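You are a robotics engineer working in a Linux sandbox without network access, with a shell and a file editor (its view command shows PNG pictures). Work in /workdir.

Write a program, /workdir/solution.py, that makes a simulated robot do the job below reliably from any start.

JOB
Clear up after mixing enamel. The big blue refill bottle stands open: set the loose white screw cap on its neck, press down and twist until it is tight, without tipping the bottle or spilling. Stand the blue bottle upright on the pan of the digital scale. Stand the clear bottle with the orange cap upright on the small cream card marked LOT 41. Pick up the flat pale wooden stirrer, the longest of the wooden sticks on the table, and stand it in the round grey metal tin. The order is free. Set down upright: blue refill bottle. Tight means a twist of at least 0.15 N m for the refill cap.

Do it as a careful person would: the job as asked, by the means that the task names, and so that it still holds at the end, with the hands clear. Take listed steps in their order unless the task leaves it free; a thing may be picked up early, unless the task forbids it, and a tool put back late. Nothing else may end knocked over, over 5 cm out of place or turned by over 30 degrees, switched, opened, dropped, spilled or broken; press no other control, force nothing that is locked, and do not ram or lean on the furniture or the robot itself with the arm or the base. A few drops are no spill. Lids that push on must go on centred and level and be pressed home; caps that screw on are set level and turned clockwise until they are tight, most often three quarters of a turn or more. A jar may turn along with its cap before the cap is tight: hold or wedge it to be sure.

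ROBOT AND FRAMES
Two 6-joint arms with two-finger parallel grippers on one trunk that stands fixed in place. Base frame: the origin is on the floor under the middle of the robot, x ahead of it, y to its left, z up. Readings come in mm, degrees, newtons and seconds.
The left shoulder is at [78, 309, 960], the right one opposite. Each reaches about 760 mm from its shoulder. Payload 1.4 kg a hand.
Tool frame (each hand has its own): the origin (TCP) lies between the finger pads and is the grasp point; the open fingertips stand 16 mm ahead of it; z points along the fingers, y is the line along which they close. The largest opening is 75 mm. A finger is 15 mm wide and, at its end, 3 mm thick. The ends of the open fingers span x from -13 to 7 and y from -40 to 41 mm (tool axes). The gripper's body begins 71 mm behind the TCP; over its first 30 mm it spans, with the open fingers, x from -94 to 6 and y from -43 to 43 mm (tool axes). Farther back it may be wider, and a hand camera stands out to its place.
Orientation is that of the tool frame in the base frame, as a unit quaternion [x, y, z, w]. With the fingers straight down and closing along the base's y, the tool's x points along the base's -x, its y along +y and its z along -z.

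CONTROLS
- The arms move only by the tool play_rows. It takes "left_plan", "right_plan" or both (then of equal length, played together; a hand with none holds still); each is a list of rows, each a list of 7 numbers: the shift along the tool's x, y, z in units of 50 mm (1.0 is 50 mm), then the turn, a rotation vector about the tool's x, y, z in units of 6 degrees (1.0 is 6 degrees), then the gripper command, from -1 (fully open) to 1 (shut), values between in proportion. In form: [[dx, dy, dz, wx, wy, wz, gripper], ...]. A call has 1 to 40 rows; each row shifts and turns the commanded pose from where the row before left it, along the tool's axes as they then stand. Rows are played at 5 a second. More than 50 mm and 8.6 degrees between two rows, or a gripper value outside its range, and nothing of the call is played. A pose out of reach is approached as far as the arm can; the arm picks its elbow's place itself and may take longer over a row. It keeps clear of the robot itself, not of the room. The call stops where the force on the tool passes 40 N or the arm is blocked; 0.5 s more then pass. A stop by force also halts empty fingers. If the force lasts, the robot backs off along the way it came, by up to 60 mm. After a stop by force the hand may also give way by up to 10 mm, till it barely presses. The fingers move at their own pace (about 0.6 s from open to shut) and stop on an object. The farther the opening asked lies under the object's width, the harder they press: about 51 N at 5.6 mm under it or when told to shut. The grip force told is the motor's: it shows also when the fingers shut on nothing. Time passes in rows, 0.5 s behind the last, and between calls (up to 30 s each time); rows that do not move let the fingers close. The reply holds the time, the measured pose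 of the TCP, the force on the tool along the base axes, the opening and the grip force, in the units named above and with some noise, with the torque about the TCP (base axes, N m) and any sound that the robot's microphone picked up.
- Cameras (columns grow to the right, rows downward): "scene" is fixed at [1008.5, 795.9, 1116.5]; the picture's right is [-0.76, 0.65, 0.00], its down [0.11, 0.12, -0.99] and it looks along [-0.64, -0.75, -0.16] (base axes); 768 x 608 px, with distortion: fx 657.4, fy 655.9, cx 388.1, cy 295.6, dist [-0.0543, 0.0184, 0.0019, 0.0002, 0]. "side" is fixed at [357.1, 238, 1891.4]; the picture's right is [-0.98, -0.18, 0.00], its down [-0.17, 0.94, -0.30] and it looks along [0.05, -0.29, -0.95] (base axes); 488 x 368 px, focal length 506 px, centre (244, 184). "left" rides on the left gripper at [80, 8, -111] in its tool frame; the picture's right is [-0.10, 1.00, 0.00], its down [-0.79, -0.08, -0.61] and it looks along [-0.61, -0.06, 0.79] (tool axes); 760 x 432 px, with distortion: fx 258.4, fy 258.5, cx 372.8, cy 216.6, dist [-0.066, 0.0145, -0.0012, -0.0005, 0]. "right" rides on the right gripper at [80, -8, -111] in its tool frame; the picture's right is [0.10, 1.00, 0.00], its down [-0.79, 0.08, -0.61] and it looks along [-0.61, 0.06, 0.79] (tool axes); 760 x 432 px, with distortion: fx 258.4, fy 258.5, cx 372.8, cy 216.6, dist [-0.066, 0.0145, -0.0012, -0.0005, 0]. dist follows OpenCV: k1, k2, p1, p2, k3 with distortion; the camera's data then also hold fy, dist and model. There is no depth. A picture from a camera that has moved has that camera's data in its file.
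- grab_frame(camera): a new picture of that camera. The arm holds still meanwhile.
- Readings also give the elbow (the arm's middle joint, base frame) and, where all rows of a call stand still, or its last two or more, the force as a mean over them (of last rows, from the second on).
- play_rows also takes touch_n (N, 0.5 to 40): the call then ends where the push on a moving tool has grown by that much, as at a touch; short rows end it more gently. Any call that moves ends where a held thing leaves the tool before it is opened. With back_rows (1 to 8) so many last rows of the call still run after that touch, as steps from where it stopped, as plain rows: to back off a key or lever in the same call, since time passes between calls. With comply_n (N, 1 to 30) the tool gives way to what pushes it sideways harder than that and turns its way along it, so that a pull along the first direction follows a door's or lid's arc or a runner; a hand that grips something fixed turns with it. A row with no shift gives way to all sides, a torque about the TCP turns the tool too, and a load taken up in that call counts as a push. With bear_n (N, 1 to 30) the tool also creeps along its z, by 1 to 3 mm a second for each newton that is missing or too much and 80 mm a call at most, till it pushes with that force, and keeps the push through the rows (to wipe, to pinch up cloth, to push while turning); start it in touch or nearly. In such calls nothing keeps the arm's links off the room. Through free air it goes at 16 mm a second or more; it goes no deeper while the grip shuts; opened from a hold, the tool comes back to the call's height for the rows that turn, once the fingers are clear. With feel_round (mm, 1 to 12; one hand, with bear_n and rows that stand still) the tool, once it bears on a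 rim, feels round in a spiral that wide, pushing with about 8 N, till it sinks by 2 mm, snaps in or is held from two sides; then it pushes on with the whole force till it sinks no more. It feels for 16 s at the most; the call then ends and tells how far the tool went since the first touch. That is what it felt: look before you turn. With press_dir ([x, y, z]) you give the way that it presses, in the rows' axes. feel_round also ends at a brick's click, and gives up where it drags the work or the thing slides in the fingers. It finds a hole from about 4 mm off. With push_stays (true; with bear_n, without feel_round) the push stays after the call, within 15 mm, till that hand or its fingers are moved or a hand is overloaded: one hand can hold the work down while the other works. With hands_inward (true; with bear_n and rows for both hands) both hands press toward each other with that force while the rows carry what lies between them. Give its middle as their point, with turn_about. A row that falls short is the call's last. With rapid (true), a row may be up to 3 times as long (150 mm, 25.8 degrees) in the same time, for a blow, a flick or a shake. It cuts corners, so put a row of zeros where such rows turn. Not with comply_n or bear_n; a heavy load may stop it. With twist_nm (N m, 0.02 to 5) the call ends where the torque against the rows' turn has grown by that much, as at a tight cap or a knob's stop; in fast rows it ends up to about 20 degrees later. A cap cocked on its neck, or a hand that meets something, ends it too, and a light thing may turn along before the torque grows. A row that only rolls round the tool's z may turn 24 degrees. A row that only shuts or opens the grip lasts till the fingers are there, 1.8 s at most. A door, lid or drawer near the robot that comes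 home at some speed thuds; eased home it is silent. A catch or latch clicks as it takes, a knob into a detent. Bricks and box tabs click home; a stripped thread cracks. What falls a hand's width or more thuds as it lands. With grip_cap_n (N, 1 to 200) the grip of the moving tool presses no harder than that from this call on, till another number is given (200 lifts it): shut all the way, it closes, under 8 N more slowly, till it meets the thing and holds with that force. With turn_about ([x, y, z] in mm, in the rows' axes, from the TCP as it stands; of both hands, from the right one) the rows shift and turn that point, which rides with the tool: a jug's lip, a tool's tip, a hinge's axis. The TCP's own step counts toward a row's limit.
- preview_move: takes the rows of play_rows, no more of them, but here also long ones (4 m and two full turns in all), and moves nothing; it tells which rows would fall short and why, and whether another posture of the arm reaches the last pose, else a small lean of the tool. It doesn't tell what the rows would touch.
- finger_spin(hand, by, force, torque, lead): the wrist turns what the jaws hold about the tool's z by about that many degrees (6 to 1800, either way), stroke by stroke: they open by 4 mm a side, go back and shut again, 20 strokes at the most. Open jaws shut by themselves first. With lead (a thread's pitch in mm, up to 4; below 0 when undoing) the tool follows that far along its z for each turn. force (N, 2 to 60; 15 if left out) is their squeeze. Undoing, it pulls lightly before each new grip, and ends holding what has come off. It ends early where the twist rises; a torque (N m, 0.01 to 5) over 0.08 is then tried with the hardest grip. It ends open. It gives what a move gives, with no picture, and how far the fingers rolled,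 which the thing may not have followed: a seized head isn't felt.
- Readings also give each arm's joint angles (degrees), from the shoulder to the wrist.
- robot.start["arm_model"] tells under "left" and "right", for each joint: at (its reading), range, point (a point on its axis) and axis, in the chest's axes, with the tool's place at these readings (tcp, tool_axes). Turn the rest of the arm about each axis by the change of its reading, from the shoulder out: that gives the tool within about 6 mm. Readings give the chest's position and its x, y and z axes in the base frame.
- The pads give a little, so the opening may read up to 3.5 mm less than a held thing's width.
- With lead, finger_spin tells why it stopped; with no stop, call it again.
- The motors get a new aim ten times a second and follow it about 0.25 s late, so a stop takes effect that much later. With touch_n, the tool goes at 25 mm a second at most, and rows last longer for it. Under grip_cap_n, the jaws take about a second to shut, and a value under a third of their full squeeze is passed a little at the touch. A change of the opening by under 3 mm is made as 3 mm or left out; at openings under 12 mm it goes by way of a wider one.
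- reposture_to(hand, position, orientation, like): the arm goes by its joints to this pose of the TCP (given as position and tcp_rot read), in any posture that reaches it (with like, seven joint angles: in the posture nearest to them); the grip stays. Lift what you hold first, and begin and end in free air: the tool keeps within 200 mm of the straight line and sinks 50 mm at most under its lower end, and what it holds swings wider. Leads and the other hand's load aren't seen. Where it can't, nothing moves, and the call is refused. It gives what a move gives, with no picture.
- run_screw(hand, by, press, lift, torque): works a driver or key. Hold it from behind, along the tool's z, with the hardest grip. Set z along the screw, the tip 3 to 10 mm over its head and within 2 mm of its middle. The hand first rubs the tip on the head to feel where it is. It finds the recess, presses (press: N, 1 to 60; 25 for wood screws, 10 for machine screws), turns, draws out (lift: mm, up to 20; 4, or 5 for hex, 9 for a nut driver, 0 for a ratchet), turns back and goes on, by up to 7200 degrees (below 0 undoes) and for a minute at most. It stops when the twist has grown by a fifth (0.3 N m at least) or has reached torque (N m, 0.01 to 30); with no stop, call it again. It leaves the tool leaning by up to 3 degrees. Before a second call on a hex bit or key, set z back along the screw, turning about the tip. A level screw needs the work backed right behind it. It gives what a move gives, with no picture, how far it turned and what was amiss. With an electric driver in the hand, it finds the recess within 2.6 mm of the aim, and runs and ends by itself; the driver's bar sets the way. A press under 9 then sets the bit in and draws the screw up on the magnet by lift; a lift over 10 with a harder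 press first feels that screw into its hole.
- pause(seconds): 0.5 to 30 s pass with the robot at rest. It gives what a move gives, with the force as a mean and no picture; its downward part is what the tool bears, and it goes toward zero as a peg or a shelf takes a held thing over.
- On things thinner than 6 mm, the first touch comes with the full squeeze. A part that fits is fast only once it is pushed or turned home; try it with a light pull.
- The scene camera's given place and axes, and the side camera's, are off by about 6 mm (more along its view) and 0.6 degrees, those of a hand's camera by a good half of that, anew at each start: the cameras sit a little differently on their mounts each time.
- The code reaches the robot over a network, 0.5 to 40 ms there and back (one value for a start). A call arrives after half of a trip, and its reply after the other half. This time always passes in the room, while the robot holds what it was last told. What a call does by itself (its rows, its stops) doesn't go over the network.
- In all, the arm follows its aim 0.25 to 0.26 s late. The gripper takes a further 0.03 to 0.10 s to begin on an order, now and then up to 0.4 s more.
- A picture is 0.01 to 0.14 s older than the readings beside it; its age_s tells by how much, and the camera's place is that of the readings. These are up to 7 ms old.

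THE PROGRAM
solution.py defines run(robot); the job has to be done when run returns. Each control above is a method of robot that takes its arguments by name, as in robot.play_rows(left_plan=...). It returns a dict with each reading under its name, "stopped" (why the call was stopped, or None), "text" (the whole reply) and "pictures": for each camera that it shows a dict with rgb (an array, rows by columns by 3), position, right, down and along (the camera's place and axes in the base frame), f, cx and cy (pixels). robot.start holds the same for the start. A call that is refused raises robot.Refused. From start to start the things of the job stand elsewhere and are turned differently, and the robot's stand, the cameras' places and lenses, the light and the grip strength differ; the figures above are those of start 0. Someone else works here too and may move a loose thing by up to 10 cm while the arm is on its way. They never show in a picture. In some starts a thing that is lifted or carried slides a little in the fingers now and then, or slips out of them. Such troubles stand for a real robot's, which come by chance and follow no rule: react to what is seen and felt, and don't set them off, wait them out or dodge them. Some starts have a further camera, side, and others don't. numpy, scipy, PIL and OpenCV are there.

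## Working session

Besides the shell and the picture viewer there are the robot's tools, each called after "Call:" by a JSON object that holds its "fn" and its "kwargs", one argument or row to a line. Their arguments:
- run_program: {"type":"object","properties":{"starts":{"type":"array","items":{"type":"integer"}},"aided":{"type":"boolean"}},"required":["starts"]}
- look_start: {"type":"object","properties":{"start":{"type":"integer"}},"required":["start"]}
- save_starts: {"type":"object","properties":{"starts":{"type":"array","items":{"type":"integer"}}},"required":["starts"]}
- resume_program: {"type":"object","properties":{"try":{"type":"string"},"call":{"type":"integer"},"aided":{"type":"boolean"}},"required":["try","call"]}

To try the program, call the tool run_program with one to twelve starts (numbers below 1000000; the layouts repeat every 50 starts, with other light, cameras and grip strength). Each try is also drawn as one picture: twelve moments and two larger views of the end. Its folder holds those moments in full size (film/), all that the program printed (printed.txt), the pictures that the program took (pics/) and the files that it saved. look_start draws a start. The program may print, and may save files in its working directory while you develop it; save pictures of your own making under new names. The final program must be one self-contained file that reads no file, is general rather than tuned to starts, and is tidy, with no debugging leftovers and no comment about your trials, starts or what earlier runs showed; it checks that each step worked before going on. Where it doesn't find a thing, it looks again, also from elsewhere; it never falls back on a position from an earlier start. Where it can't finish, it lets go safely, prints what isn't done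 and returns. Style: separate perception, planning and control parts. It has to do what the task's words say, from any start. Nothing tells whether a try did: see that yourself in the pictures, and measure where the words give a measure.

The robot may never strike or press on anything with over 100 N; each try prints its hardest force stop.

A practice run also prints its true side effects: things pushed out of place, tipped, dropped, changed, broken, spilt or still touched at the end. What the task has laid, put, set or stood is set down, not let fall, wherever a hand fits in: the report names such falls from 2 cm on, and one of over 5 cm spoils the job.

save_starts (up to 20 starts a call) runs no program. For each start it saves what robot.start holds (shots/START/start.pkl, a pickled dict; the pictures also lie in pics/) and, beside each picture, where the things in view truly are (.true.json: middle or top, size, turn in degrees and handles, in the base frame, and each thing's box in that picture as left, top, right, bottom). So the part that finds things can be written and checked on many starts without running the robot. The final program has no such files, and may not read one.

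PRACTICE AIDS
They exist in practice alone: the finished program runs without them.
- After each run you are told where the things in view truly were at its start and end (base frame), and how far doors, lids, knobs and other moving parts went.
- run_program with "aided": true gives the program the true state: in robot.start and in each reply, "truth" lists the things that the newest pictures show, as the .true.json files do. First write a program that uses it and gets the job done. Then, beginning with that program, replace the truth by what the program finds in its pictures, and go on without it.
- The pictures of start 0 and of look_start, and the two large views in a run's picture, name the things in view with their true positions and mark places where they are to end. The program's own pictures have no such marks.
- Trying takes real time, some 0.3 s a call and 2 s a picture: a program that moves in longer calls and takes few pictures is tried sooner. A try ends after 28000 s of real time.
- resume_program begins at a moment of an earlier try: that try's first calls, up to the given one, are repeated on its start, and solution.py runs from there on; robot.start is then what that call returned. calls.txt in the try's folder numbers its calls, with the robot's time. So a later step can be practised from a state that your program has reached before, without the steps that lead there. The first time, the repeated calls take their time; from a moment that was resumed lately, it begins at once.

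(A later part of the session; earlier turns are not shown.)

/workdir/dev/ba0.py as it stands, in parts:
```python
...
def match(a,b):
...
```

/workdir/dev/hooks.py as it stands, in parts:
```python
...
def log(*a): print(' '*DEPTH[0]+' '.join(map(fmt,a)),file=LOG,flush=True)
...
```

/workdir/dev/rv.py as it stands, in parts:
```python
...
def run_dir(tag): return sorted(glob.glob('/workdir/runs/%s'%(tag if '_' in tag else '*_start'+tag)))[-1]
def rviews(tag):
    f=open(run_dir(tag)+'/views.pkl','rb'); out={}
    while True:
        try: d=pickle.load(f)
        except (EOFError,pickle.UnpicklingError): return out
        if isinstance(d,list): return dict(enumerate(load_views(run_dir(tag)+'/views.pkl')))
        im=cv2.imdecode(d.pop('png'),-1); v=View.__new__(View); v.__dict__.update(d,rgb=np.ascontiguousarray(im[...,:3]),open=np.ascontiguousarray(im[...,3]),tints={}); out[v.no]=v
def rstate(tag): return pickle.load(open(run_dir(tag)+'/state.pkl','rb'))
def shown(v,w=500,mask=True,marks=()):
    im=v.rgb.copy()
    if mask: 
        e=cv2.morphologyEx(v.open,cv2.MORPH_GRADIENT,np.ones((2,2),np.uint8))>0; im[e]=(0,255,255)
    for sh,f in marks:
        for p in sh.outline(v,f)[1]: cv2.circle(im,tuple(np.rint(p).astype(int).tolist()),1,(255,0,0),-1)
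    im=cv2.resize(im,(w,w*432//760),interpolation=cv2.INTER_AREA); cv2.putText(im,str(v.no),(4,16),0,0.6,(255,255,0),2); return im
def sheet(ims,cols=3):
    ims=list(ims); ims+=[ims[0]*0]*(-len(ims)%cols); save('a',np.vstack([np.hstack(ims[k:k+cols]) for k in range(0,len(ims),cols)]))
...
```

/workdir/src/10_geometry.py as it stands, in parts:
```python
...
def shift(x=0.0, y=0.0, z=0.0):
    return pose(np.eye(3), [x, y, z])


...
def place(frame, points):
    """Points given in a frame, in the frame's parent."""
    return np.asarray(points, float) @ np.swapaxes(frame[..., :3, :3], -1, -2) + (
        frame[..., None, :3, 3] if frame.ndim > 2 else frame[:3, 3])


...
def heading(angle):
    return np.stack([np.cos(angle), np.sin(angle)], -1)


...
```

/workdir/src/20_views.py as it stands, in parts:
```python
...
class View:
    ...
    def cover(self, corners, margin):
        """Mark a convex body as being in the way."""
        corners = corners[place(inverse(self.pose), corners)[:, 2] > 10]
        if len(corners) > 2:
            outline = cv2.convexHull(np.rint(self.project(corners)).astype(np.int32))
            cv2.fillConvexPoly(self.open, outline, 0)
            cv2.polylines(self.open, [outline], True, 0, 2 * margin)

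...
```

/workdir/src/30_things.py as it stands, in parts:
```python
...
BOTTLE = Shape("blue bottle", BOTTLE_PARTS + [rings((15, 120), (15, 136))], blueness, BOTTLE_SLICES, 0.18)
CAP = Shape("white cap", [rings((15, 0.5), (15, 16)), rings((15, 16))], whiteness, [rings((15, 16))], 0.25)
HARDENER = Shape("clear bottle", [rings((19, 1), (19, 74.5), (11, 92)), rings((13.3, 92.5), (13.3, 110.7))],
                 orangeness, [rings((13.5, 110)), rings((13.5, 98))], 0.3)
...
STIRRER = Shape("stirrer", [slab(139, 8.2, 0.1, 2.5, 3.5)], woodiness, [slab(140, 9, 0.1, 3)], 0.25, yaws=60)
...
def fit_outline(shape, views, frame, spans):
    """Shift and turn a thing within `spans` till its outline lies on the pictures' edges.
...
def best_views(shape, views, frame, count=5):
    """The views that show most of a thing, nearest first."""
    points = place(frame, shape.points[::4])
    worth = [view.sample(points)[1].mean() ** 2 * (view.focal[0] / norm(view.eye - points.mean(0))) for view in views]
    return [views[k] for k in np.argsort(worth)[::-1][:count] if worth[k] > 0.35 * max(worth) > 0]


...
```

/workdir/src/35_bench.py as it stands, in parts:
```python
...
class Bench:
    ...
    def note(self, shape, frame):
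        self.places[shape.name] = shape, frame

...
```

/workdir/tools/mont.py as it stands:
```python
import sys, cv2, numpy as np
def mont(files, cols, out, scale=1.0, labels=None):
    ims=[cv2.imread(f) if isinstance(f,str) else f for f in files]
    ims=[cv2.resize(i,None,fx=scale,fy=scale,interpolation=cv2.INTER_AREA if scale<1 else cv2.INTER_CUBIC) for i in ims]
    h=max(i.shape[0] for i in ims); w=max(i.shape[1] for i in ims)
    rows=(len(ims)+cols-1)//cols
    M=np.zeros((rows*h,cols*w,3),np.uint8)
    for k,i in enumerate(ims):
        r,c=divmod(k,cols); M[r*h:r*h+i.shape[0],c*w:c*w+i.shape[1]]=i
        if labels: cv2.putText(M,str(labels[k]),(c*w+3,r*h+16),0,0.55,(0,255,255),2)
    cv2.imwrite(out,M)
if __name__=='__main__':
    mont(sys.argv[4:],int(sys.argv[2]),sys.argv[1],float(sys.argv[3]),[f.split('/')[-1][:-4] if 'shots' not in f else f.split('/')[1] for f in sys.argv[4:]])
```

```bash
cd /workdir && cat src/70_job.py; cat dev/hooks.py; cat dev/rv.py; cat tools/sl.py; ls; ls runs 2>/dev/null | tail -30
```

```text
# ======================================================================================
# Control: taking, carrying and setting down
# ======================================================================================

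class Handler:
    """Moves single things, looking before each grasp and before each set-down."""

    def __init__(self, rig):
        self.rig, self.scout = rig, Scout(rig)
        self.bench, self.planner = self.scout.bench, self.scout.planner

    def close_in(self, hand, shape, take, standoff):
        """Come to a grasp from its standoff, looking on the way; backs off if the thing has been moved."""
        planned = self.bench.where(shape)
        self.scout.go(hand, standoff)
        for part, check in ((0.6, self.scout.sight), (1.0, self.scout.sight), (None, self.scout.confirm)):
            seen = check(shape, [self.rig.look(hand.side)])
            moved = self.bench.where(shape) @ inverse(planned)
            if not seen or np.abs(gap(take, moved @ take) / spread(12, 8)).max() > 1:
                hand.move_to(standoff, 5.0)
                self.scout.inspect(shape)
                return False
            if part:
                hand.move_to(moved @ standoff @ nudge(part * gap(standoff, take)), 3.5 - 2.5 * part)
        return True

    def pick(self, shape, plan):
        """Take and lift a thing by the move that `plan` gives for where it is seen to be."""
        grip, hover = GRIPS[shape.name], 8.0 * (shape is STIRRER)
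        for _ in range(4):
            move = plan()
            hand = move.hand
            self.scout.withdraw(self.planner.other(hand))
            hand.open_to(grip.opening)
            if self.close_in(hand, shape, raised(move.take, hover), back(move.take, grip.standoff)):
                break
        else:
            raise Setback(f"the {shape.name} does not stay where it was seen")
        if hover:
            hand.lower(raised(hand.pose, -hover))
        hand.shut(grip.force, grip.width)
        hand.shape, hand.held = shape, between_fingers(hand.pose, shape, self.bench.where(shape))
        hand.rise(28.0)
        return move

    def carry(self, hand, goal, onto=()):
        """Carry a round thing, upright, to a little above a point."""
        leave = self.planner.leave(hand, goal, onto)
        path = self.planner.carry(hand, leave)
        hand.slide(hand.pose, hand.pose_at(path[0]))
        hand.follow(path, 18.0)
        hand.move_to(raised(leave, 20.0))

    def let_go(self, hand):
        grip = GRIPS[hand.shape.name]
        hand.open_to(grip.opening)
        hand.slide(hand.pose, back(hand.pose, grip.standoff + 12))

    def set_down(self, hand, frame):
        """Lower a held thing, from a little above, into this pose, and leave it there."""
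        shape, leave = hand.shape, frame @ inverse(hand.held)
        hand.move_to(raised(leave, 16.0))
        hand.lower(leave)
        self.bench.note(shape, frame)
        self.let_go(hand)
        self.scout.inspect(shape, [self.rig.look(hand.side)])
        if norm(self.bench.where(shape)[:3, 3] - frame[:3, 3]) > 20:
            raise Setback(f"the {shape.name} is not where it was set down")

    def lay(self, hand, frame):
        """Lay the held stirrer on the table."""
        self.scout.go(hand, raised(frame @ inverse(hand.held), 25.0))
        self.set_down(hand, frame)

    def stand(self, shape, goal_of, base=None):
        """Stand a bottle at the point that `goal_of` gives; `base` is the thing that it is to stand on."""
        hand = self.pick(shape, lambda: self.planner.move(shape, goal_of(shape))).hand
        watcher = self.planner.other(hand)
        for _ in range(3):
            goal = goal_of(shape)
            self.carry(hand, goal)
            views = self.scout.watch(watcher, goal + 30 * UP, 30.0, bearing(hand.pose[:2, 1]))
            views.append(self.rig.look(hand.side))
            self.scout.check_held(hand, views)
            if base:
                self.scout.inspect(base, views)
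            self.scout.withdraw(watcher)
            if norm(goal_of(shape) - goal) < 8:
                return self.set_down(hand, upright(hand.pose @ hand.held, goal))
        raise Setback(f"the {base.name} does not stay where it was seen")

    def recover(self):
        """Put back what a hand still holds, open the hands and take them away."""
        for hand in sorted(self.rig.hands.values(), key=lambda hand: (bool(hand.shape), -hand.pose[2, 3])):
            if hand.shape and abs(hand.opening - GRIPS[hand.shape.name].width) < 4:
                with suppress(Setback):
                    self.put_back(hand)
            if hand.shape:
                frame = hand.pose @ hand.held
                below = at_height(frame[:2, 3], self.bench.ground(hand.shape, frame[:2, 3]))
                self.bench.note(hand.shape, upright(frame, below))
            with suppress(Setback):
                if hand.command == 1:
                    hand.open_to(min(hand.opening + 45, FULL_OPENING))
                hand.rise(np.clip(self.bench.level + 180 - hand.pose[2, 3], 0.1, 90))
            with suppress(Setback):
                self.scout.withdraw(hand)

    def put_back(self, hand):
        frame = self.bench.where(hand.shape)
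        if hand.shape is STIRRER:
            return self.lay(hand, frame)
        hand.rise(15.0)
        self.carry(hand, frame[:3, 3], [BOTTLE.name] * (hand.shape is CAP))
        self.set_down(hand, upright(hand.pose @ hand.held, frame[:3, 3]))


# ======================================================================================
# Control: the job
# ======================================================================================

ROUNDS = 4


class Job(Handler):
    """The steps of the job; each begins and ends with empty hands and can be repeated."""

    def neck(self):
        return self.bench.where(BOTTLE)[:3, 3] + NECK_HEIGHT * UP

    def seat_cap(self):
        """Set the loose cap level on the neck, so that it slides down to its thread."""
        self.scout.inspect(CAP)
        hand = self.pick(CAP, lambda: self.planner.move(CAP, self.neck(), [BOTTLE.name])).hand
        watcher, aimed = self.planner.other(hand), np.zeros(3)
        for attempt in range(10):
            if norm(self.neck() - aimed) > 6:
                aimed = self.neck()
                self.scout.withdraw(watcher)
                self.carry(hand, aimed, [BOTTLE.name])
                self.scout.watch(watcher, aimed, 42.0, bearing(hand.pose[:2, 1]))
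            views = [self.rig.look(hand.side), self.rig.look(watcher.side)]
            self.scout.check_held(hand, views)
            self.scout.inspect(OPEN_BOTTLE, views)
            if norm(self.neck() - aimed) > 6:
                continue
            probe = at_height(0.35 * max(attempt - 1, 0) ** 0.7 * heading(2.4 * attempt), SEAT_HEIGHT - NECK_HEIGHT)
            seated = upright(hand.pose @ hand.held, self.neck() + probe) @ inverse(hand.held)
            hand.move_to(raised(seated, 28.0), 1.0)
            if hand.lower(seated) < 4:
                break
            hand.move_to(raised(seated, 30.0))
        else:
            raise Setback("the cap does not go onto the neck")
        self.let_go(hand)
        del self.bench.places[CAP.name]
        if not self.scout.cap_on_bottle([self.rig.look(hand.side), self.rig.look(watcher.side)]):
            raise Setback("the cap does not sit on the neck")

    def hold_bottle(self):
        """Grip the bottle from the side; returns the hand that is to twist and the one that holds."""
        for _ in range(3):
            capper, hold, _ = self.planner.twist(self.bench.where(BOTTLE)[:3, 3])
            holder = self.planner.other(capper)
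            self.scout.withdraw(capper)
            holder.open_to(FULL_OPENING)
            if self.close_in(holder, BOTTLE, hold, raised(hold, HOLD_STANDOFF)):
                holder.shut(30, GRIPS[BOTTLE.name].width)
                return capper, holder
        raise Setback("the blue bottle does not stay where it was seen")

    def stroke(self, capper, holder):
        """Grip the cap, press it down and turn it clockwise once; tells whether it got tight."""
        def twist():
            return (capper.reading("ft_torque")[2] - holder.reading("ft_torque")[2]) / 2

        views = [self.rig.look(capper.side), self.rig.look(holder.side)]
        cap = fit_outline(CAP, views, self.bench.where(BOTTLE) @ shift(z=SEAT_HEIGHT - 1), spread(5, 0))[0]
        first, *_, last = self.planner.strokes(capper, at_height(cap[None, :2, 3], self.bench.level))[0]
        capper.move_to(raised(first, 22.0))
        capper.move_to(first, 1.2)
        capper.shut(38, GRIPS[CAP.name].width)
        capper.rise(-16.0)
        poses, k, tight = straight(first, last, 30), 0, False
        while k < 30 and not tight:
            step = min(1 if twist() > 0.2 else 2, 30 - k)
            capper.slide(poses[k], poses[k + step], 30.0)
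            k, tight = k + step, twist() > TIGHT_TWIST
        capper.rise(14.0)
        capper.open_to(TWIST_OPENING)
        capper.move_to(raised(poses[k], 40.0), 4.0)
        if not tight:
            capper.slide(capper.pose, raised(first, 40.0), 35.0)
        return tight

    def tighten_cap(self):
        capper, holder = self.hold_bottle()
        capper.open_to(TWIST_OPENING)
        self.scout.go(capper, raised(self.planner.strokes(capper, self.bench.where(BOTTLE)[None, :3, 3])[0, 0], 40.0))
        if not any(self.stroke(capper, holder) for _ in range(6)):
            raise Setback("the cap does not get tight")
        views = [self.rig.look(capper.side), self.rig.look(holder.side)]
        cap = fit_outline(CAP, views, self.bench.where(BOTTLE) @ shift(z=SEAT_HEIGHT - 1), spread(4, 5) * [1, 1, 1, 1, 1, 0])[0]
        self.scout.withdraw(capper)
        holder.open_to(FULL_OPENING)
        holder.rise(HOLD_STANDOFF + 12)
        self.scout.withdraw(holder)
        if cap[2, 3] - self.bench.level > SEAT_HEIGHT + 2:
            raise Setback("the cap is jammed high on the neck")

    def close_bottle(self):
        capped = self.scout.cap_on_bottle(self.scout.inspect(OPEN_BOTTLE))
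        shape = BOTTLE if capped else OPEN_BOTTLE
        if capped:
            self.bench.places.pop(CAP.name, None)
        elif CAP.name not in self.bench.places:
            self.scout.inspect(CAP)
        spot = self.planner.work_spot()
        if norm(spot - self.bench.where(shape)[:3, 3]) > 1:
            self.stand(shape, lambda _: spot)
        if not capped:
            self.seat_cap()
        self.tighten_cap()

    def stirrer_to_tin(self):
        for _ in range(3):
            move = self.pick(STIRRER, self.planner.stick_move)
            if move.goal is None:
                break
            self.lay(move.hand, move.goal)
        else:
            raise Setback("the stirrer does not come to lie where it can be taken for the tin")
        hand, watcher = move.hand, self.planner.other(move.hand)
        for _ in range(4):
            tin = self.bench.where(TIN)
            entries, above, costs = self.planner.stick_entries(hand, hand.held)
            best = cheapest(costs, "to stand the stirrer in the tin")
            self.scout.withdraw(watcher)
            self.scout.go(hand, above[best], 2.5)
            views = self.scout.watch(watcher, tin[:3, 3] + 110 * UP, 45.0, bearing(hand.pose[:2, 1]))
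            views += [self.rig.look(hand.side)]
            slid = self.scout.check_held(hand, views)
            self.scout.inspect(TIN, views + self.scout.overview())
            if not slid and norm(self.bench.where(TIN) - tin) < 5:
                break
        else:
            raise Setback("the stirrer does not come to point into the tin")
        hand.move_to(entries[best])
        self.let_go(hand)
        if not stirrer_in_tin([self.rig.look(hand.side), self.rig.look(watcher.side)], self.bench.where(TIN)):
            raise Setback("the stirrer does not stand in the tin")
        self.bench.note(STANDING_STIRRER, self.bench.where(TIN))

    def put_away(self, shape):
        base = GOALS[shape.name].base
        self.scout.inspect(base)
        if shape is STIRRER:
            self.stirrer_to_tin()
        else:
            self.stand(shape, self.bench.goal, base)

    def review(self, shape):
        if not self.scout.in_place(shape):
            raise Setback(f"the {shape.name} is not in its place")

    def attempt(self, step, *arguments):
        """Try a step; after a setback, the hands are freed. Tells whether it worked."""
        try:
            step(*arguments)
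            return True
        except Setback as setback:
            print(f"Setback: {setback}.")
            self.recover()
            return False

    def run(self):
        """Do the job, going over what is left a few times; returns what is still not done."""
        things, closed, placed = [BOTTLE, STIRRER, HARDENER], False, []
        for _ in range(ROUNDS):
            closed = closed or self.attempt(self.close_bottle)
            waiting = [shape for shape in things if shape not in placed and (closed or shape is not BOTTLE)]
            placed += [shape for shape in self.planner.order(waiting) if self.attempt(self.put_away, shape)]
            placed = [shape for shape in placed if self.attempt(self.review, shape)]
            if len(placed) == len(things):
                break
        self.recover()
        undone = [] if closed else ["capping the blue bottle tightly"]
        return undone + [f"taking the {shape.name} to the {GOALS[shape.name].base.name}"
                         for shape in things if shape not in placed]


def run(robot):
    try:
        undone = Job(Rig(robot)).run()
    except Setback as setback:
        undone = [f"the whole job, since {setback}"]
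    print(f"Not done: {'; '.join(undone)}." if undone else "The job is done.")
import pickle, time, functools, traceback, sys
np.set_printoptions(suppress=True,precision=1,linewidth=200)
LOG=open('log.txt','w'); DEPTH=[0]; ST={'calls':0,'n':0,'truth':{},'rig':None,'job':None}; STATES={}; VF=open('views.pkl','wb')
def fmt(a):
    if isinstance(a,Hand): return a.side
    if isinstance(a,Shape): return a.name
    if isinstance(a,View): return 'v%s'%getattr(a,'no','')
    if isinstance(a,np.ndarray):
        if a.shape==(4,4): return '<%.1f %.1f %.1f|%.1f %.1f y%.0f>'%(*a[:3,3],*degrees(np.arcsin(a[:2,2].clip(-1,1))),degrees(bearing(a[:2,0])))
        return str(a.round(1)) if a.size<8 else 'arr%s'%(a.shape,)
    if isinstance(a,(float,np.floating)): return '%.2f'%a
    if isinstance(a,(list,tuple)): return '('+' '.join(map(fmt,a))+')'
    if callable(a): return 'f'
    return str(a)
def log(*a): print(' '*DEPTH[0]+' '.join(map(fmt,a)),file=LOG,flush=True)
def state(h):
    r=h.rig.readings; s=h.side
    return '%s F%s M%s w%.1f/%.0f'%(fmt(h.pose),np.round(r[s+'_wrist_force']).astype(int).tolist(),r[s+'_ft_torque'],h.opening,r[s+'_grip_force'])
def wrap(cls,name,enter=True):
    f=getattr(cls,name)
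    def g(self,*a,**k):
        if enter: log('>',name,*a,'#%d t%.0f c%.0f'%(ST['calls'],ST['rig'].readings['time'],time.process_time()))
        if isinstance(self,Handler): ST['job']=self
        if ST['job']: snap()
        DEPTH[0]+=1; t=time.process_time()
        try: r=f(self,*a,**k)
        except Setback as e:
            DEPTH[0]-=1; log('!',name,str(e)); raise
        DEPTH[0]-=1
        if not enter or r is not None: log('<',name,*(() if enter else a),'=',r,state(self) if cls is Hand else '')
        return r
    setattr(cls,name,g)
_call=Rig.call
def call(self,control,**a):
    ST['rig']=self; r=_call(self,control,**a); ST['calls']+=1
    if 'short by' in r.get('text',''): log('SHORT',[l for l in r['text'].splitlines() if 'short by' in l])
    if r.get('stopped'): log('STOP',r['stopped'],r['text'][:300])
    for k in r:
        if 'sound' in k or 'heard' in k: log('SOUND',k,r[k])
    if control=='grab_frame':
        ST['truth']={t['name']:t for t in r.get('truth') or []}
    return r
Rig.call=call
_look=Rig.look
NAMES={'blue bottle':'blue refill bottle','white cap':'refill cap','clear bottle':'hardener bottle','tin':'stick tin','card':'lot card','scale':'digital scale pan','stirrer':'wooden stirrer'}
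def true(name):
    t=ST['truth'].get(NAMES[name])
    return 'TRUE %s tilt %s yaw %s'%(t.get('centre',t.get('top')),t.get('tilt'),t.get('yaw')) if t else ''
def look(self,camera):
    v=_look(self,camera); v.no=ST['n']; ST['n']+=1
    v.note={'call':ST['calls'],'truth':ST['truth'],'hands':{s:(h.pose,h.opening,h.shape and h.shape.name,h.held) for s,h in self.hands.items()}}
    if self.calibration.map_points is not None: dump_view(v)
    if self.calibration.map_points is not None and v.side: log('look',camera,v,'' if self.calibration.offsets[camera] is not self.calibration.general_offsets[camera] else 'NOT LOCATED',*[true(h.shape.name) for h in self.hands.values() if h.shape])
    return v
Rig.look=look
_find=find
def find(shape,views,level,region,count=8):
    FITS.clear(); QUIET[0]=1; r=_find(shape,views,level,region,count); QUIET[0]=0
    log('find',shape,views[:3],r,'clar',[f[1] for f in FITS[:4]],'contr',CONTR[:4],true(shape.name)); return r
FITS=[]; CONTR=[]; QUIET=[0]; _fit=fit_outline; _cand=candidates
def candidates(*a):
    r=_cand(*a); CONTR[:]=[c for f,c in r]; return r
def fit_outline(shape,views,frame,spans):
    r=_fit(shape,views,frame,spans); FITS.append(r)
    if not QUIET[0]: log('fit',shape,views,frame,'->',*r,true(shape.name))
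    return r
for C in (Handler,Job):
  for n,f in list(C.__dict__.items()):
    if callable(f) and not n.startswith('_') and n not in ('neck','attempt','run'): wrap(C,n)
_sit=stick_contrast
def stick_contrast(v,t):
    r=_sit(v,t); log('in_tin',v,r,[_sit([x],t) for x in v],true('stirrer')); return r
_fh=fit_held
def fit_held(shape,views,frame):
    FITS.clear(); QUIET[0]=1; r=_fh(shape,views,frame); QUIET[0]=0
    log('held',shape,views,frame,'->',*r,[f[1] for f in FITS],true(shape.name)); return r
for n in ('inspect','watch','withdraw','in_place'): wrap(Scout,n)
for n in ('work_spot','order','stick_move'):
    if n!='twist': wrap(Planner,n,False)
for n in ('move_to','lower','shut','open_to'): wrap(Hand,n,False)
_slide=Hand.slide
def slide(self,*a):
    _slide(self,*a); o=[h for h in self.rig.hands.values() if h is not self][0]
    if sys._getframe(1).f_code.co_name!='move_to' and (VERBOSE or o.command==1): log('slide',state(self),('| '+state(o)) if o.command==1 else '')
Hand.slide=slide
VERBOSE=True
def dump_view(v):
    d={k:x for k,x in v.__dict__.items() if k not in('log_colours','rgb','open')}
    d['png']=cv2.imencode('.png',np.dstack([v.rgb,v.open]),[cv2.IMWRITE_PNG_COMPRESSION,1])[1]; pickle.dump(d,VF); VF.flush()
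_calfit=Calibration.fit
def calfit(self,views):
    _calfit(self,views)
    for v in views: dump_view(v)
Calibration.fit=calfit
SHAPES={k:v for k,v in globals().items() if isinstance(v,Shape)}; SN={id(v):k for k,v in SHAPES.items()}
def snap():
    j=ST['job']
    STATES[ST['calls']]={'places':{k:(SN[id(s)],f) for k,(s,f) in j.bench.places.items()},'offsets':dict(j.rig.calibration.offsets),
      'hands':{s:(h.command,SN.get(id(h.shape)),h.held) for s,h in j.rig.hands.items()}}
def revive(robot,run,call):
    D=pickle.load(open('/workdir/runs/%s/state.pkl'%run,'rb')); S=D['states'][call]
    now=robot.start; robot.start=D['start']; rig=Rig(robot); rig.readings=now; ST['rig']=rig; ST['calls']=call
    rig.calibration.__dict__.update(D['cal']); rig.calibration.offsets=S['offsets']
    for s,h in rig.hands.items():
        h.arm.stand=D['stands'][s]; h.command,n,h.held=S['hands'][s]; h.shape=SHAPES.get(n)
    rig.fixed_cameras=D['fixed']
    b=Bench.__new__(Bench); b.__dict__.update(D['bench']); b.grid=Grid(*b.EXTENT,b.CELL); b.places={k:(SHAPES[n],f) for k,(n,f) in S['places'].items()}
    sc=Scout.__new__(Scout); sc.__dict__.update(rig=rig,hands=list(rig.hands.values()),tour_changes=cycle(TOUR_CHANGES[1:]),bench=b,planner=Planner(rig.hands,b))
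    j=Job.__new__(Job); j.__dict__.update(rig=rig,scout=sc,bench=b,planner=sc.planner); ST['job']=j
    return j
MAIN=run
def run(robot):
    start={k:v for k,v in robot.start.items()}
    try: MAIN(robot)
    except Exception: log(traceback.format_exc()); print(traceback.format_exc().splitlines()[-1])
    import resource
    log('END calls',ST['calls'],'time',ST['rig'].readings['time'],'cpu',time.process_time(),'MB',resource.getrusage(0).ru_maxrss//1024)
    j=ST['job']; c=ST['rig'].calibration
    pickle.dump({'start':start,'states':STATES,'cal':{k:v for k,v in c.__dict__.items() if k!='arms'},'stands':{s:h.arm.stand for s,h in ST['rig'].hands.items()},
       'bench':j and {k:v for k,v in j.bench.__dict__.items() if k not in('grid','places')},'fixed':ST['rig'].fixed_cameras},open('state.pkl','wb'))
import sys; sys.path.insert(0,'/workdir/dev')
from load import *
def run_dir(tag): return sorted(glob.glob('/workdir/runs/%s'%(tag if '_' in tag else '*_start'+tag)))[-1]
def rviews(tag):
    f=open(run_dir(tag)+'/views.pkl','rb'); out={}
    while True:
        try: d=pickle.load(f)
        except (EOFError,pickle.UnpicklingError): return out
        if isinstance(d,list): return dict(enumerate(load_views(run_dir(tag)+'/views.pkl')))
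        im=cv2.imdecode(d.pop('png'),-1); v=View.__new__(View); v.__dict__.update(d,rgb=np.ascontiguousarray(im[...,:3]),open=np.ascontiguousarray(im[...,3]),tints={}); out[v.no]=v
def rstate(tag): return pickle.load(open(run_dir(tag)+'/state.pkl','rb'))
def shown(v,w=500,mask=True,marks=()):
    im=v.rgb.copy()
    if mask: 
        e=cv2.morphologyEx(v.open,cv2.MORPH_GRADIENT,np.ones((2,2),np.uint8))>0; im[e]=(0,255,255)
    for sh,f in marks:
        for p in sh.outline(v,f)[1]: cv2.circle(im,tuple(np.rint(p).astype(int).tolist()),1,(255,0,0),-1)
    im=cv2.resize(im,(w,w*432//760),interpolation=cv2.INTER_AREA); cv2.putText(im,str(v.no),(4,16),0,0.6,(255,255,0),2); return im
def sheet(ims,cols=3):
    ims=list(ims); ims+=[ims[0]*0]*(-len(ims)%cols); save('a',np.vstack([np.hstack(ims[k:k+cols]) for k in range(0,len(ims),cols)]))
if __name__=='__main__':
    V=rviews(sys.argv[1]); sheet([shown(V[int(k)]) for k in sys.argv[2:]])
import sys,re,glob
import numpy as np
def nums(s): return [float(x) for x in re.findall(r'-?\d+\.?\d*',s)]
for d in sorted(glob.glob('/workdir/runs/%s*'%sys.argv[1])):
    try: L=open(d+'/log.txt').read().splitlines()
    except FileNotFoundError: continue
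    out=[]; step=''; tw=[]
    for i,l in enumerate(L):
        s=l.strip()
        m=re.match(r'> (close_bottle|seat_cap|tighten_cap|put_away \w+|review \w+|recover|lay|put_back|stand \w+ bottle f #)',s)
        if m: step=m.group(1); out.append('\n  '+step if step.startswith(('close','put_a')) else step)
        if s.startswith('!') and not L[i-1].strip().startswith('!'): out.append('**'+s[:150]+'**')
        if s.startswith(('STOP','SOUND','Traceback','SHORT')) or 'NOT LOC' in s: out.append('*'+s[:110]+'*')
        if s.startswith('< close_in = False'): out.append('MOVED')
        if s.startswith('< lower'): out.append('low%.0f'%float(re.search(r'= (-?[\d.]+)',s).group(1)))
        if s.startswith('find') and ') None' in s and len(out): out.append('nofind:'+s.split()[1])
        if s.startswith('slide') and s.count(' M[')==2:
            a,b=[nums(x)[2] for x in re.findall(r'M\[[^]]*\]',s)]; tw.append((a-b)/2)
        if s.startswith('< stroke'):
            out.append('stroke(n%d %s)'%(len(tw),' '.join('%.2f'%x for x in ([np.median(tw)] if 'False' in s else tw[-6:-1])))); tw=[]
        if s.startswith('> stroke'): tw=[]
        if s.startswith(('fit','held')) and '->' in s:
            a,b=[nums(x) for x in re.findall(r'<([^>]*)>',s.replace('->',''))[:2]]; c=nums(s.split('>')[-1].split('TRUE')[0])
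            if 'white cap' in s and step=='tighten_cap':
                if L[i+1].strip().startswith('> withdraw'): out.append('capz%.1f t%.0f'%(b[2]-760,np.hypot(b[3],b[4])))
            elif s.startswith('held'): out.append('held%.1f/%.0f@%.2f'%(np.linalg.norm(np.subtract(a,b)[:3]),np.linalg.norm(np.subtract(a,b)[3:5]),c[0]))
            elif step!='tighten_cap' or '(v' in s and ' v' not in s: out.append('cf%.2f/%.1f'%tuple(c[:2]))
        if s.startswith('in_tin'): out.append(re.sub(r'\(v.*?\)','',s.split('TRUE')[0]))
        if s.startswith('< stick_move') and step.startswith('put_away s') and 'order' not in L[i+1]: out.append('sc'+s.split()[-1][:-2])
        if s.startswith('END'): out.append('\n  '+s)
    print(d.split('/')[-1],' '.join(out))
bak
build.sh
cache
dev
pics
runs
shots
solution.py
src
start0
tools
view
011_start5
012_start5
013_start5
014_start5
015_start5
016_start5
017_start5
018_start5
019_start0
019_start1
019_start14
019_start26
019_start29
019_start6
020_start1
021_start26
022_start5
023_start20
023_start26
023_start35
023_start47
023_start6
023_start8
024_start20
024_start26
024_start35
024_start47
024_start6
024_start8
025_start8
```

```bash
cd /workdir && cat dev/load.py | head -60; grep -n "find\|close_in\|look" runs/024_start35/log.txt | sed -n 1,60p | cut -c1-260
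```

```text
import sys,pickle,json,glob,time; sys.path.insert(0,'/workdir'); sys.path.insert(0,'/workdir/tools')
import types
S=types.ModuleType('S'); exec(compile('\n\n'.join(open(f).read() for f in sorted(glob.glob('/workdir/src/*.py'))),'S','exec'),S.__dict__)
globals().update({k:v for k,v in S.__dict__.items() if not k.startswith('__')})
from mont import mont
np.set_printoptions(suppress=True,precision=1,linewidth=160)
def load_views(f):
    out=[]
    for d in pickle.load(open(f,'rb')):
        v=View.__new__(View); v.__dict__.update({k:x for k,x in d.items() if k!='specks'}); v.tints={}; out.append(v)
    return out
def start(n): 
    import os
    return pickle.load(open('/workdir/shots/%d/start.pkl'%(n if os.path.exists('/workdir/shots/%d'%n) else n%50),'rb'))
def arms_of(st): return {s:Arm(st['arm_model'][s],np.array(st['chest position'])) for s in SIDES}
def start_views(st):
    A=arms_of(st); return [View(st['pictures'][s],s,A[s].angles(st[s+'_joint angles'])) for s in SIDES]
def truth0(n):
    th={}
    for k in (n%50,)+tuple(int(x.split('/')[-1]) for x in glob.glob('/workdir/shots/*') if int(x.split('/')[-1])%50==n%50):
        for f in glob.glob(f'/workdir/shots/{k}/pics/*.true.json'):
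            for t in json.load(open(f))['things']: th[t['name']]=t
    return th
import os
def survey_of(n):
    f=f'/workdir/cache/cal{n}.pkl'
    if not os.path.exists(f): f=sorted(glob.glob(f'/workdir/runs/*_start{n}/cal.pkl'))[-1]
    return load_views(f.replace('cal','views')), pickle.load(open(f,'rb'))
SURVEYED=[0,1,3,5,6,8,13,14,20,26,29,30,47]
def save(name,rgb): cv2.imwrite(f'/workdir/view/{name}.png',np.ascontiguousarray(np.clip(rgb,0,255).astype(np.uint8)[...,::-1]))

def truth_xy(n):
    T=truth0(n); o={}
    pan=np.array(T['digital scale pan']['top'][:2]); a=radians(T['digital scale pan']['yaw']-90); R=turn(2,a)[:2,:2]
    o['blue bottle']=T['blue refill bottle']['centre'][:2]; o['white cap']=T['refill cap']['centre'][:2] if 'refill cap' in T else pan+R@[-22,210]
    o['clear bottle']=T['hardener bottle']['centre'][:2]; o['tin']=T['stick tin']['centre'][:2]; o['card']=T['lot card']['centre'][:2]
    o['scale']=pan+R@[18,0]; o['stirrer']=T['wooden stirrer']['centre'][:2]
    return {k:np.array(v,float) for k,v in o.items()}
def overlay(shape,v,frame,size=300,R=None,pad=1.25):
    P,px,nn=shape.outline(v,frame); c=(px.max(0)+px.min(0))/2; r=R or (px.max(0)-px.min(0)).max()/2*pad; k=size/2/r
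    im=cv2.warpAffine(v.rgb,np.array([[k,0,size/2-k*c[0]],[0,k,size/2-k*c[1]]]),(size,size),flags=cv2.INTER_CUBIC)
    for p in (px-c)*k+size/2:
        x,y=np.rint(p).astype(int)
        if 0<=x<size-1 and 0<=y<size-1: im[y:y+2,x:x+2]=(255,0,0) if shape is not HARDENER else (0,255,0)
    return im
1:find scale (v0 v1 v2) <628.5 -17.4 760.9|0.0 0.0 y0> clar (0.31 0.05 0.08) contr (0.75 0.42 0.39) TRUE [612.0, -20.0, 778.0] tilt None yaw 90.0
2:find blue bottle (v0 v1 v2) <428.7 232.9 760.9|0.0 0.0 y0> clar (0.41) contr (0.47) TRUE [431.0, 231.0, 826.0] tilt 0 yaw 168.0
3:find white cap (v0 v1 v2) <588.0 192.0 760.9|0.0 0.0 y0> clar (0.47 0.24 0.05 0.00) contr (0.67 0.39 0.38 0.35) 
4:find clear bottle (v0 v1 v2) <604.4 -224.5 760.9|0.0 0.0 y0> clar (0.33 0.03) contr (0.61 0.50) TRUE [605.0, -226.0, 814.0] tilt 0 yaw -77.0
5:find tin (v0 v1 v2) <740.5 -255.6 760.9|0.0 0.0 y0> clar (0.47 -0.01 0.07) contr (0.84 0.35 0.34) TRUE [740.0, -257.0, 795.0] tilt 0 yaw 78.0
6:find card (v0 v1 v2) <419.7 -101.5 760.9|0.0 0.0 y81> clar (0.08 0.54 0.26 0.20) contr (0.63 0.50 0.43 0.35) TRUE [421.0, -103.0, 760.0] tilt 0 yaw -9.0
7:find stirrer (v0 v1 v2) <619.9 -328.4 760.9|0.0 0.0 y-0> clar (0.35 0.27 0.28 0.15) contr (0.77 0.57 0.57 0.40) TRUE [620.0, -330.0, 762.0] tilt 90 yaw 90.0
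11:   look left v18 
13:  find blue bottle (v18) <429.0 232.9 760.9|0.0 0.0 y0> clar (0.46 0.06 0.06) contr (0.51 0.35 0.23) TRUE [431.0, 231.0, 826.0] tilt 0 yaw 168.0
15: find white cap (v18) None clar () contr () TRUE [590.0, 190.0, 768.0] tilt 0 yaw 90.0
21:   > close_in left blue bottle <429.0 232.9 840.9|9.8 -1.8 y170> <411.0 236.1 944.3|9.8 -1.8 y170> #58 t102 c22
23:    look left v19 
24:    find blue bottle (v19) <429.0 233.1 760.9|0.0 0.0 y0> clar (0.07 0.43 0.04) contr (0.40 0.37 0.34) TRUE [431.0, 231.0, 826.0] tilt 0 yaw 168.0
26:    look left v20 
27:    find blue bottle (v20) None clar (0.10 0.05 0.19) contr (0.44 0.36 0.31) TRUE [431.0, 231.0, 826.0] tilt 0 yaw 168.0
28:    find blue bottle (v20) None clar (0.06 0.06 0.15) contr (0.39 0.36 0.30) TRUE [431.0, 231.0, 826.0] tilt 0 yaw 168.0
32:      look left v21 
34:     find blue bottle (v21) <429.3 233.1 760.9|0.0 0.0 y0> clar (0.45 0.06 0.05) contr (0.51 0.35 0.23) TRUE [431.0, 231.0, 826.0] tilt 0 yaw 168.0
36:   < close_in = False 
39:   > close_in left blue bottle <429.3 233.1 840.9|9.8 -1.8 y170> <411.3 236.3 944.3|9.8 -1.8 y170> #70 t116 c24
41:    look left v22 
42:    find blue bottle (v22) <428.8 233.2 760.9|0.0 0.0 y0> clar (0.06 0.43 0.04) contr (0.40 0.37 0.34) TRUE [431.0, 231.0, 826.0] tilt 0 yaw 168.0
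44:    look left v23 
45:    find blue bottle (v23) None clar (0.10 0.05 0.21) contr (0.44 0.37 0.31) TRUE [431.0, 231.0, 826.0] tilt 0 yaw 168.0
46:    find blue bottle (v23) None clar (0.07 0.06 0.15) contr (0.39 0.36 0.31) TRUE [431.0, 231.0, 826.0] tilt 0 yaw 168.0
50:      look left v24 
52:     find blue bottle (v24) <429.1 233.1 760.9|0.0 0.0 y0> clar (0.46 0.06 0.05) contr (0.51 0.35 0.23) TRUE [431.0, 231.0, 826.0] tilt 0 yaw 168.0
54:   < close_in = False 
57:   > close_in left blue bottle <429.1 233.1 840.9|9.8 -1.8 y170> <411.2 236.4 944.3|9.8 -1.8 y170> #82 t128 c25
59:    look left v25 
60:    find blue bottle (v25) <428.6 233.1 760.9|0.0 0.0 y0> clar (0.06 0.43 0.03) contr (0.40 0.37 0.34) TRUE [431.0, 231.0, 826.0] tilt 0 yaw 168.0
62:    look left v26 
63:    find blue bottle (v26) None clar (0.12 0.05 0.20) contr (0.44 0.38 0.31) TRUE [431.0, 231.0, 826.0] tilt 0 yaw 168.0
64:    find blue bottle (v26) None clar (0.07 0.06 0.15) contr (0.39 0.37 0.30) TRUE [431.0, 231.0, 826.0] tilt 0 yaw 168.0
68:      look left v27 
70:     find blue bottle (v27) <429.3 233.1 760.9|0.0 0.0 y0> clar (0.46 0.07 0.06) contr (0.52 0.35 0.24) TRUE [431.0, 231.0, 826.0] tilt 0 yaw 168.0
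72:   < close_in = False 
75:   > close_in left blue bottle <429.3 233.1 840.9|9.8 -1.8 y170> <411.3 236.4 944.3|9.8 -1.8 y170> #94 t141 c26
77:    look left v28 
78:    find blue bottle (v28) <428.7 233.1 760.9|0.0 0.0 y0> clar (0.07 0.43 0.06) contr (0.40 0.37 0.34) TRUE [431.0, 231.0, 826.0] tilt 0 yaw 168.0
80:    look left v29 
81:    find blue bottle (v29) None clar (0.10 0.06 0.20) contr (0.44 0.36 0.31) TRUE [431.0, 231.0, 826.0] tilt 0 yaw 168.0
82:    find blue bottle (v29) None clar (0.04 0.06 0.14) contr (0.38 0.36 0.30) TRUE [431.0, 231.0, 826.0] tilt 0 yaw 168.0
86:      look left v30 
88:     find blue bottle (v30) <429.4 233.1 760.9|0.0 0.0 y0> clar (0.46 0.06 0.06) contr (0.51 0.35 0.23) TRUE [431.0, 231.0, 826.0] tilt 0 yaw 168.0
90:   < close_in = False 
105:   look right v31 
107:  find card (v31) <419.5 -101.7 760.9|0.0 0.0 y81> clar (0.55 0.23 0.25) contr (0.53 0.31 0.27) TRUE [421.0, -103.0, 760.0] tilt 0 yaw -9.0
113:   > close_in right clear bottle <604.4 -224.5 820.9|29.7 3.9 y-172> <557.3 -231.0 903.1|29.7 3.9 y-172> #112 t166 c29
115:    look right v32 
116:    find clear bottle (v32) <605.3 -224.4 760.9|0.0 0.0 y0> clar (0.46) contr (0.60) TRUE [605.0, -226.0, 814.0] tilt 0 yaw -77.0
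118:    look right v33 
119:    find clear bottle (v33) None clar (0.10) contr (0.32) TRUE [605.0, -226.0, 814.0] tilt 0 yaw -77.0
120:    find clear bottle (v33) None clar () contr () TRUE [605.0, -226.0, 814.0] tilt 0 yaw -77.0
124:      look right v34 
126:     find clear bottle (v34) <605.2 -224.0 760.9|0.0 0.0 y0> clar (0.44) contr (0.61) TRUE [605.0, -226.0, 814.0] tilt 0 yaw -77.0
128:   < close_in = False 
131:   > close_in right clear bottle <605.2 -224.0 820.9|29.7 4.0 y-172> <558.1 -230.6 903.1|29.7 4.0 y-172> #129 t182 c30
133:    look right v35 
134:    find clear bottle (v35) <605.0 -224.2 760.9|0.0 0.0 y0> clar (0.45) contr (0.60) TRUE [605.0, -226.0, 814.0] tilt 0 yaw -77.0
```

```bash
cd /workdir && cat > /tmp/a.py <<'E'
import sys; sys.path.insert(0,'/workdir/dev')
from rv import *
ims=[]
for tag,nos in (('024_start35',(20,23,33)),('024_start47',(27,44,47)),('024_start6',(52,55,58))):
    V=rviews(tag)
    ims+=[shown(V[k],w=560) for k in nos]
sheet(ims)
E
python3 /tmp/a.py
```

```text
(no output)
```

View /workdir/view/a.png

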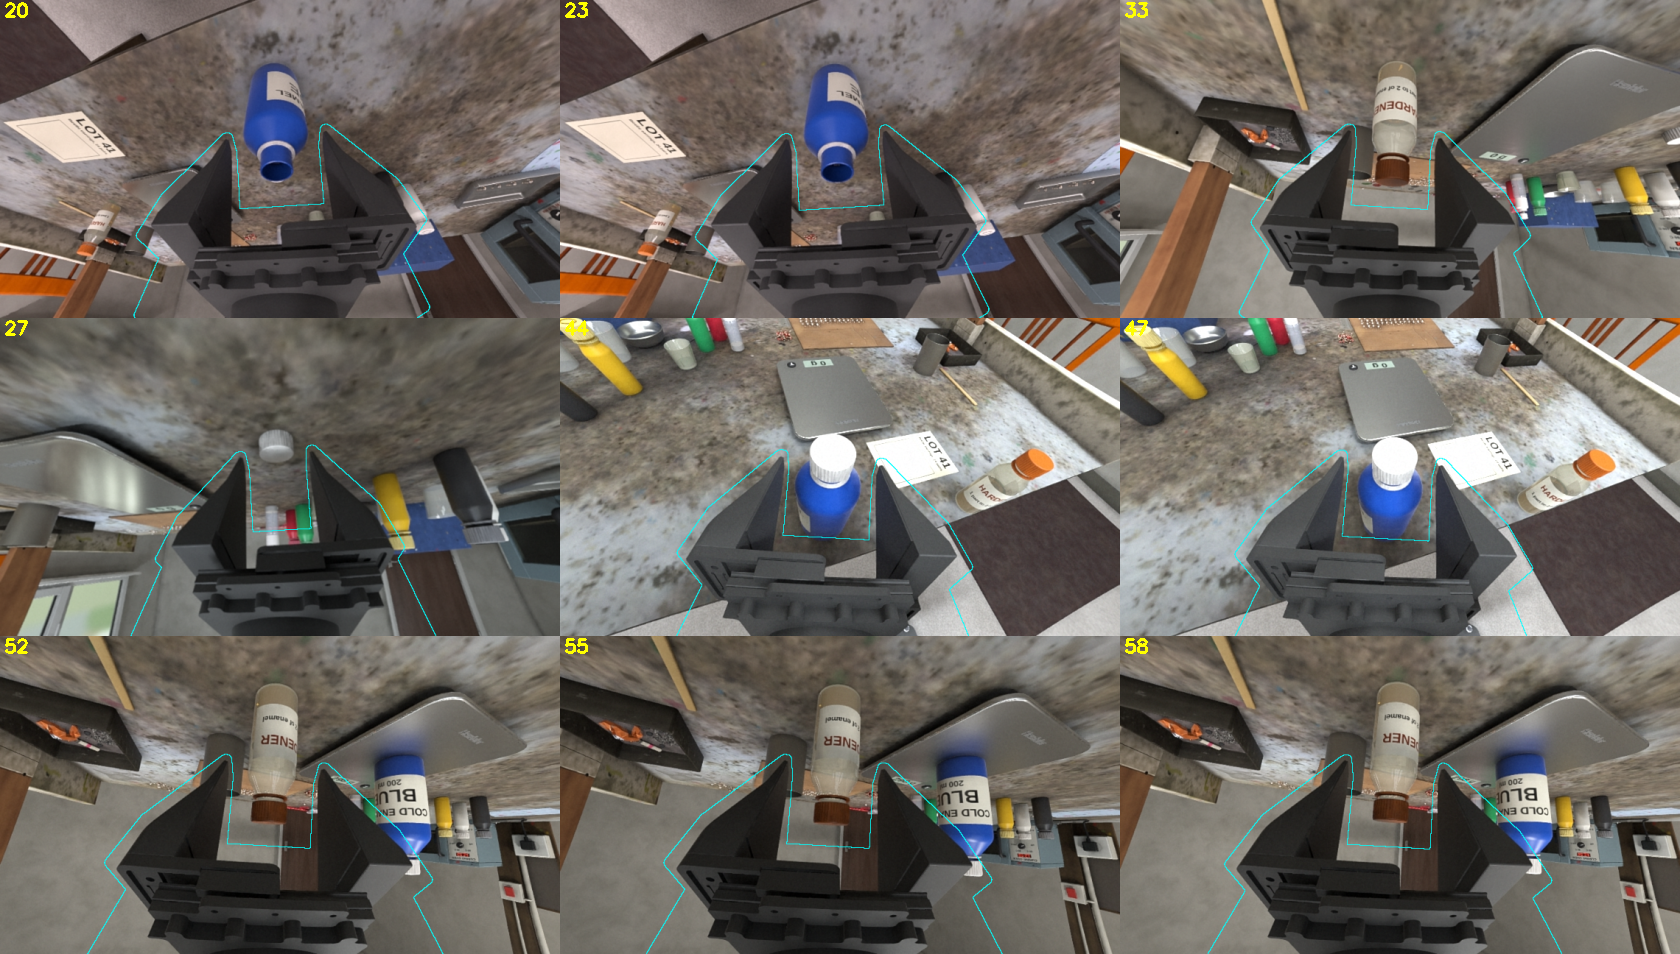

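```bash
cd /workdir && cat > dev/cf.py <<'E'
import sys,re; sys.path.insert(0,'/workdir/dev')
from rv import *
NAMES={'blue bottle':'blue refill bottle','white cap':'refill cap','clear bottle':'hardener bottle','tin':'stick tin','card':'lot card','scale':'digital scale pan','stirrer':'wooden stirrer'}
rng=np.random.default_rng(1)
res={}
for tag in sys.argv[1:]:
    V=rviews(tag); D=rstate(tag); calls=sorted(D['states'])
    L=open(run_dir(tag)+'/log.txt').read().splitlines()
    done=set()
    for l in L:
        m=re.match(r'\s*find (\w+ ?\w*?) \((v[\d v]+)\)',l)
        if not m: continue
        name=m.group(1); nos=tuple(int(x[1:]) for x in m.group(2).split())
        if nos[0]<16 or (name,nos) in done or len(nos)>2: continue
        done.add((name,nos))
        views=[V[k] for k in nos]; c=views[-1].note['call']
        st=D['states'][max(k for k in calls if k<=c)]
        if name not in st['places']: continue
        sn,f=st['places'][name]; sh=globals()[sn]
        t=views[-1].note['truth'].get(NAMES[name])
        if t is None: continue
        tc=np.array(t.get('centre',t.get('top'))[:2])
        off=norm(tc-f[:2,3])
        if name=='scale': off=abs(off-18)
        if off>10: continue
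        for v in views:
            for s,(p,o,hn,held) in v.note['hands'].items():
                if hn: v.cover(place(p@held,{'blue bottle':BOTTLE,'white cap':CAP,'clear bottle':HARDENER,'stirrer':STIRRER}[hn].points),1)
        spans=np.array([7,7,0,0,0,radians(6)*(sh.yaws>1)])
        bv=best_views(sh,views,f)
        if not bv: continue
        g,cl,seen=fit_outline(sh,bv,f,spans)
        negs=[]
        for k in range(4):
            d=rng.uniform(18,100)*heading(rng.uniform(0,6.3))
            f2=shift(*d,0)@f; bv=best_views(sh,views,f2)
            if bv: negs.append(fit_outline(sh,bv,f2,spans)[1:])
        res.setdefault(name,[]).append((tag,nos,cl,seen,norm((g-f)[:3,3]),negs))
for name,R in res.items():
    print(name,len(R))
    R.sort(key=lambda r:r[2])
    print('  pos low ',' '.join('%s%s:%.2f/%.1f/d%.0f'%(r[0][9:],list(r[1]),r[2],r[3],r[4]) for r in R[:7]),' median %.2f'%R[len(R)//2][2])
    N=sorted([n for r in R for n in r[5]],reverse=True)
    print('  neg high',' '.join('%.2f/%.1f'%n for n in N[:10]),len(N))
E
python3 dev/cf.py 024_start35 024_start47 024_start6 024_start20 024_start26 024_start8
```

```text
blue bottle 138
  pos low  47[51]:0.26/0.5/d0 47[83]:0.26/1.0/d0 47[101]:0.26/0.5/d0 47[86]:0.26/0.5/d0 47[107]:0.26/1.0/d0 47[92]:0.27/0.6/d0 47[98]:0.27/0.5/d0  median 0.42
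  neg high 0.35/0.4 0.32/0.2 0.28/0.2 0.28/0.2 0.27/0.2 0.27/0.2 0.24/1.0 0.22/0.2 0.21/0.2 0.21/0.3 546
white cap 30
  pos low  6[18]:0.17/1.0/d7 35[18]:0.17/1.0/d9 35[60]:0.17/1.0/d4 35[104]:0.17/1.0/d3 35[82]:0.17/1.0/d5 47[18]:0.37/1.0/d2 47[33]:0.40/1.0/d0  median 0.49
  neg high 0.25/0.2 0.19/1.0 0.19/1.0 0.16/1.0 0.15/1.0 0.14/1.0 0.14/1.0 0.12/1.0 0.12/1.0 0.12/0.9 117
card 32
  pos low  20[68]:0.37/1.0/d0 20[76]:0.41/1.0/d0 20[43, 44]:0.46/1.5/d0 47[106]:0.47/0.9/d0 47[94]:0.47/0.9/d0 20[39]:0.47/1.0/d0 47[128]:0.47/0.9/d0  median 0.49
  neg high 0.39/0.4 0.35/0.8 0.34/1.0 0.30/0.9 0.26/1.0 0.25/1.0 0.24/1.0 0.24/1.4 0.24/0.8 0.24/0.8 128
clear bottle 92
  pos low  20[69]:0.29/1.0/d0 35[96]:0.29/1.0/d0 26[49]:0.29/1.0/d0 20[62]:0.29/1.0/d0 35[79]:0.29/1.0/d0 20[45]:0.29/1.0/d0 20[77]:0.30/1.0/d0  median 0.43
  neg high 0.28/1.0 0.24/1.0 0.23/0.2 0.20/1.0 0.19/1.0 0.18/1.0 0.18/1.0 0.17/1.0 0.16/0.7 0.16/1.0 368
tin 28
  pos low  35[54, 55]:0.37/1.0/d0 20[46]:0.43/1.0/d0 20[74]:0.43/1.0/d0 20[78]:0.44/1.0/d0 20[63]:0.44/1.0/d0 20[66]:0.44/1.0/d0 26[68]:0.44/1.0/d0  median 0.49
  neg high 0.20/1.0 0.18/1.0 0.16/1.0 0.15/1.0 0.13/1.0 0.13/1.0 0.13/1.0 0.13/1.0 0.13/1.0 0.12/1.0 112
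stirrer 28
  pos low  6[67]:0.34/1.0/d0 47[56]:0.40/1.0/d0 35[45]:0.41/1.0/d0 47[57]:0.42/0.9/d0 35[43]:0.42/1.0/d0 6[69]:0.42/0.7/d0 26[51]:0.42/1.0/d0  median 0.45
  neg high 0.55/0.2 0.46/0.4 0.41/0.5 0.40/1.0 0.35/1.0 0.33/1.0 0.32/1.0 0.31/0.6 0.31/0.6 0.29/1.0 108
scale 20
  pos low  47[129]:0.19/0.6/d0 6[105]:0.23/1.0/d0 6[43]:0.24/0.9/d0 6[127]:0.25/1.0/d0 26[64, 65]:0.25/1.4/d0 47[120]:0.26/1.0/d0 47[124, 125]:0.27/0.9/d0  median 0.30
  neg high 0.23/0.8 0.20/1.0 0.19/1.0 0.17/1.0 0.17/0.9 0.17/0.9 0.16/0.9 0.16/1.0 0.15/0.7 0.15/0.7 80
```

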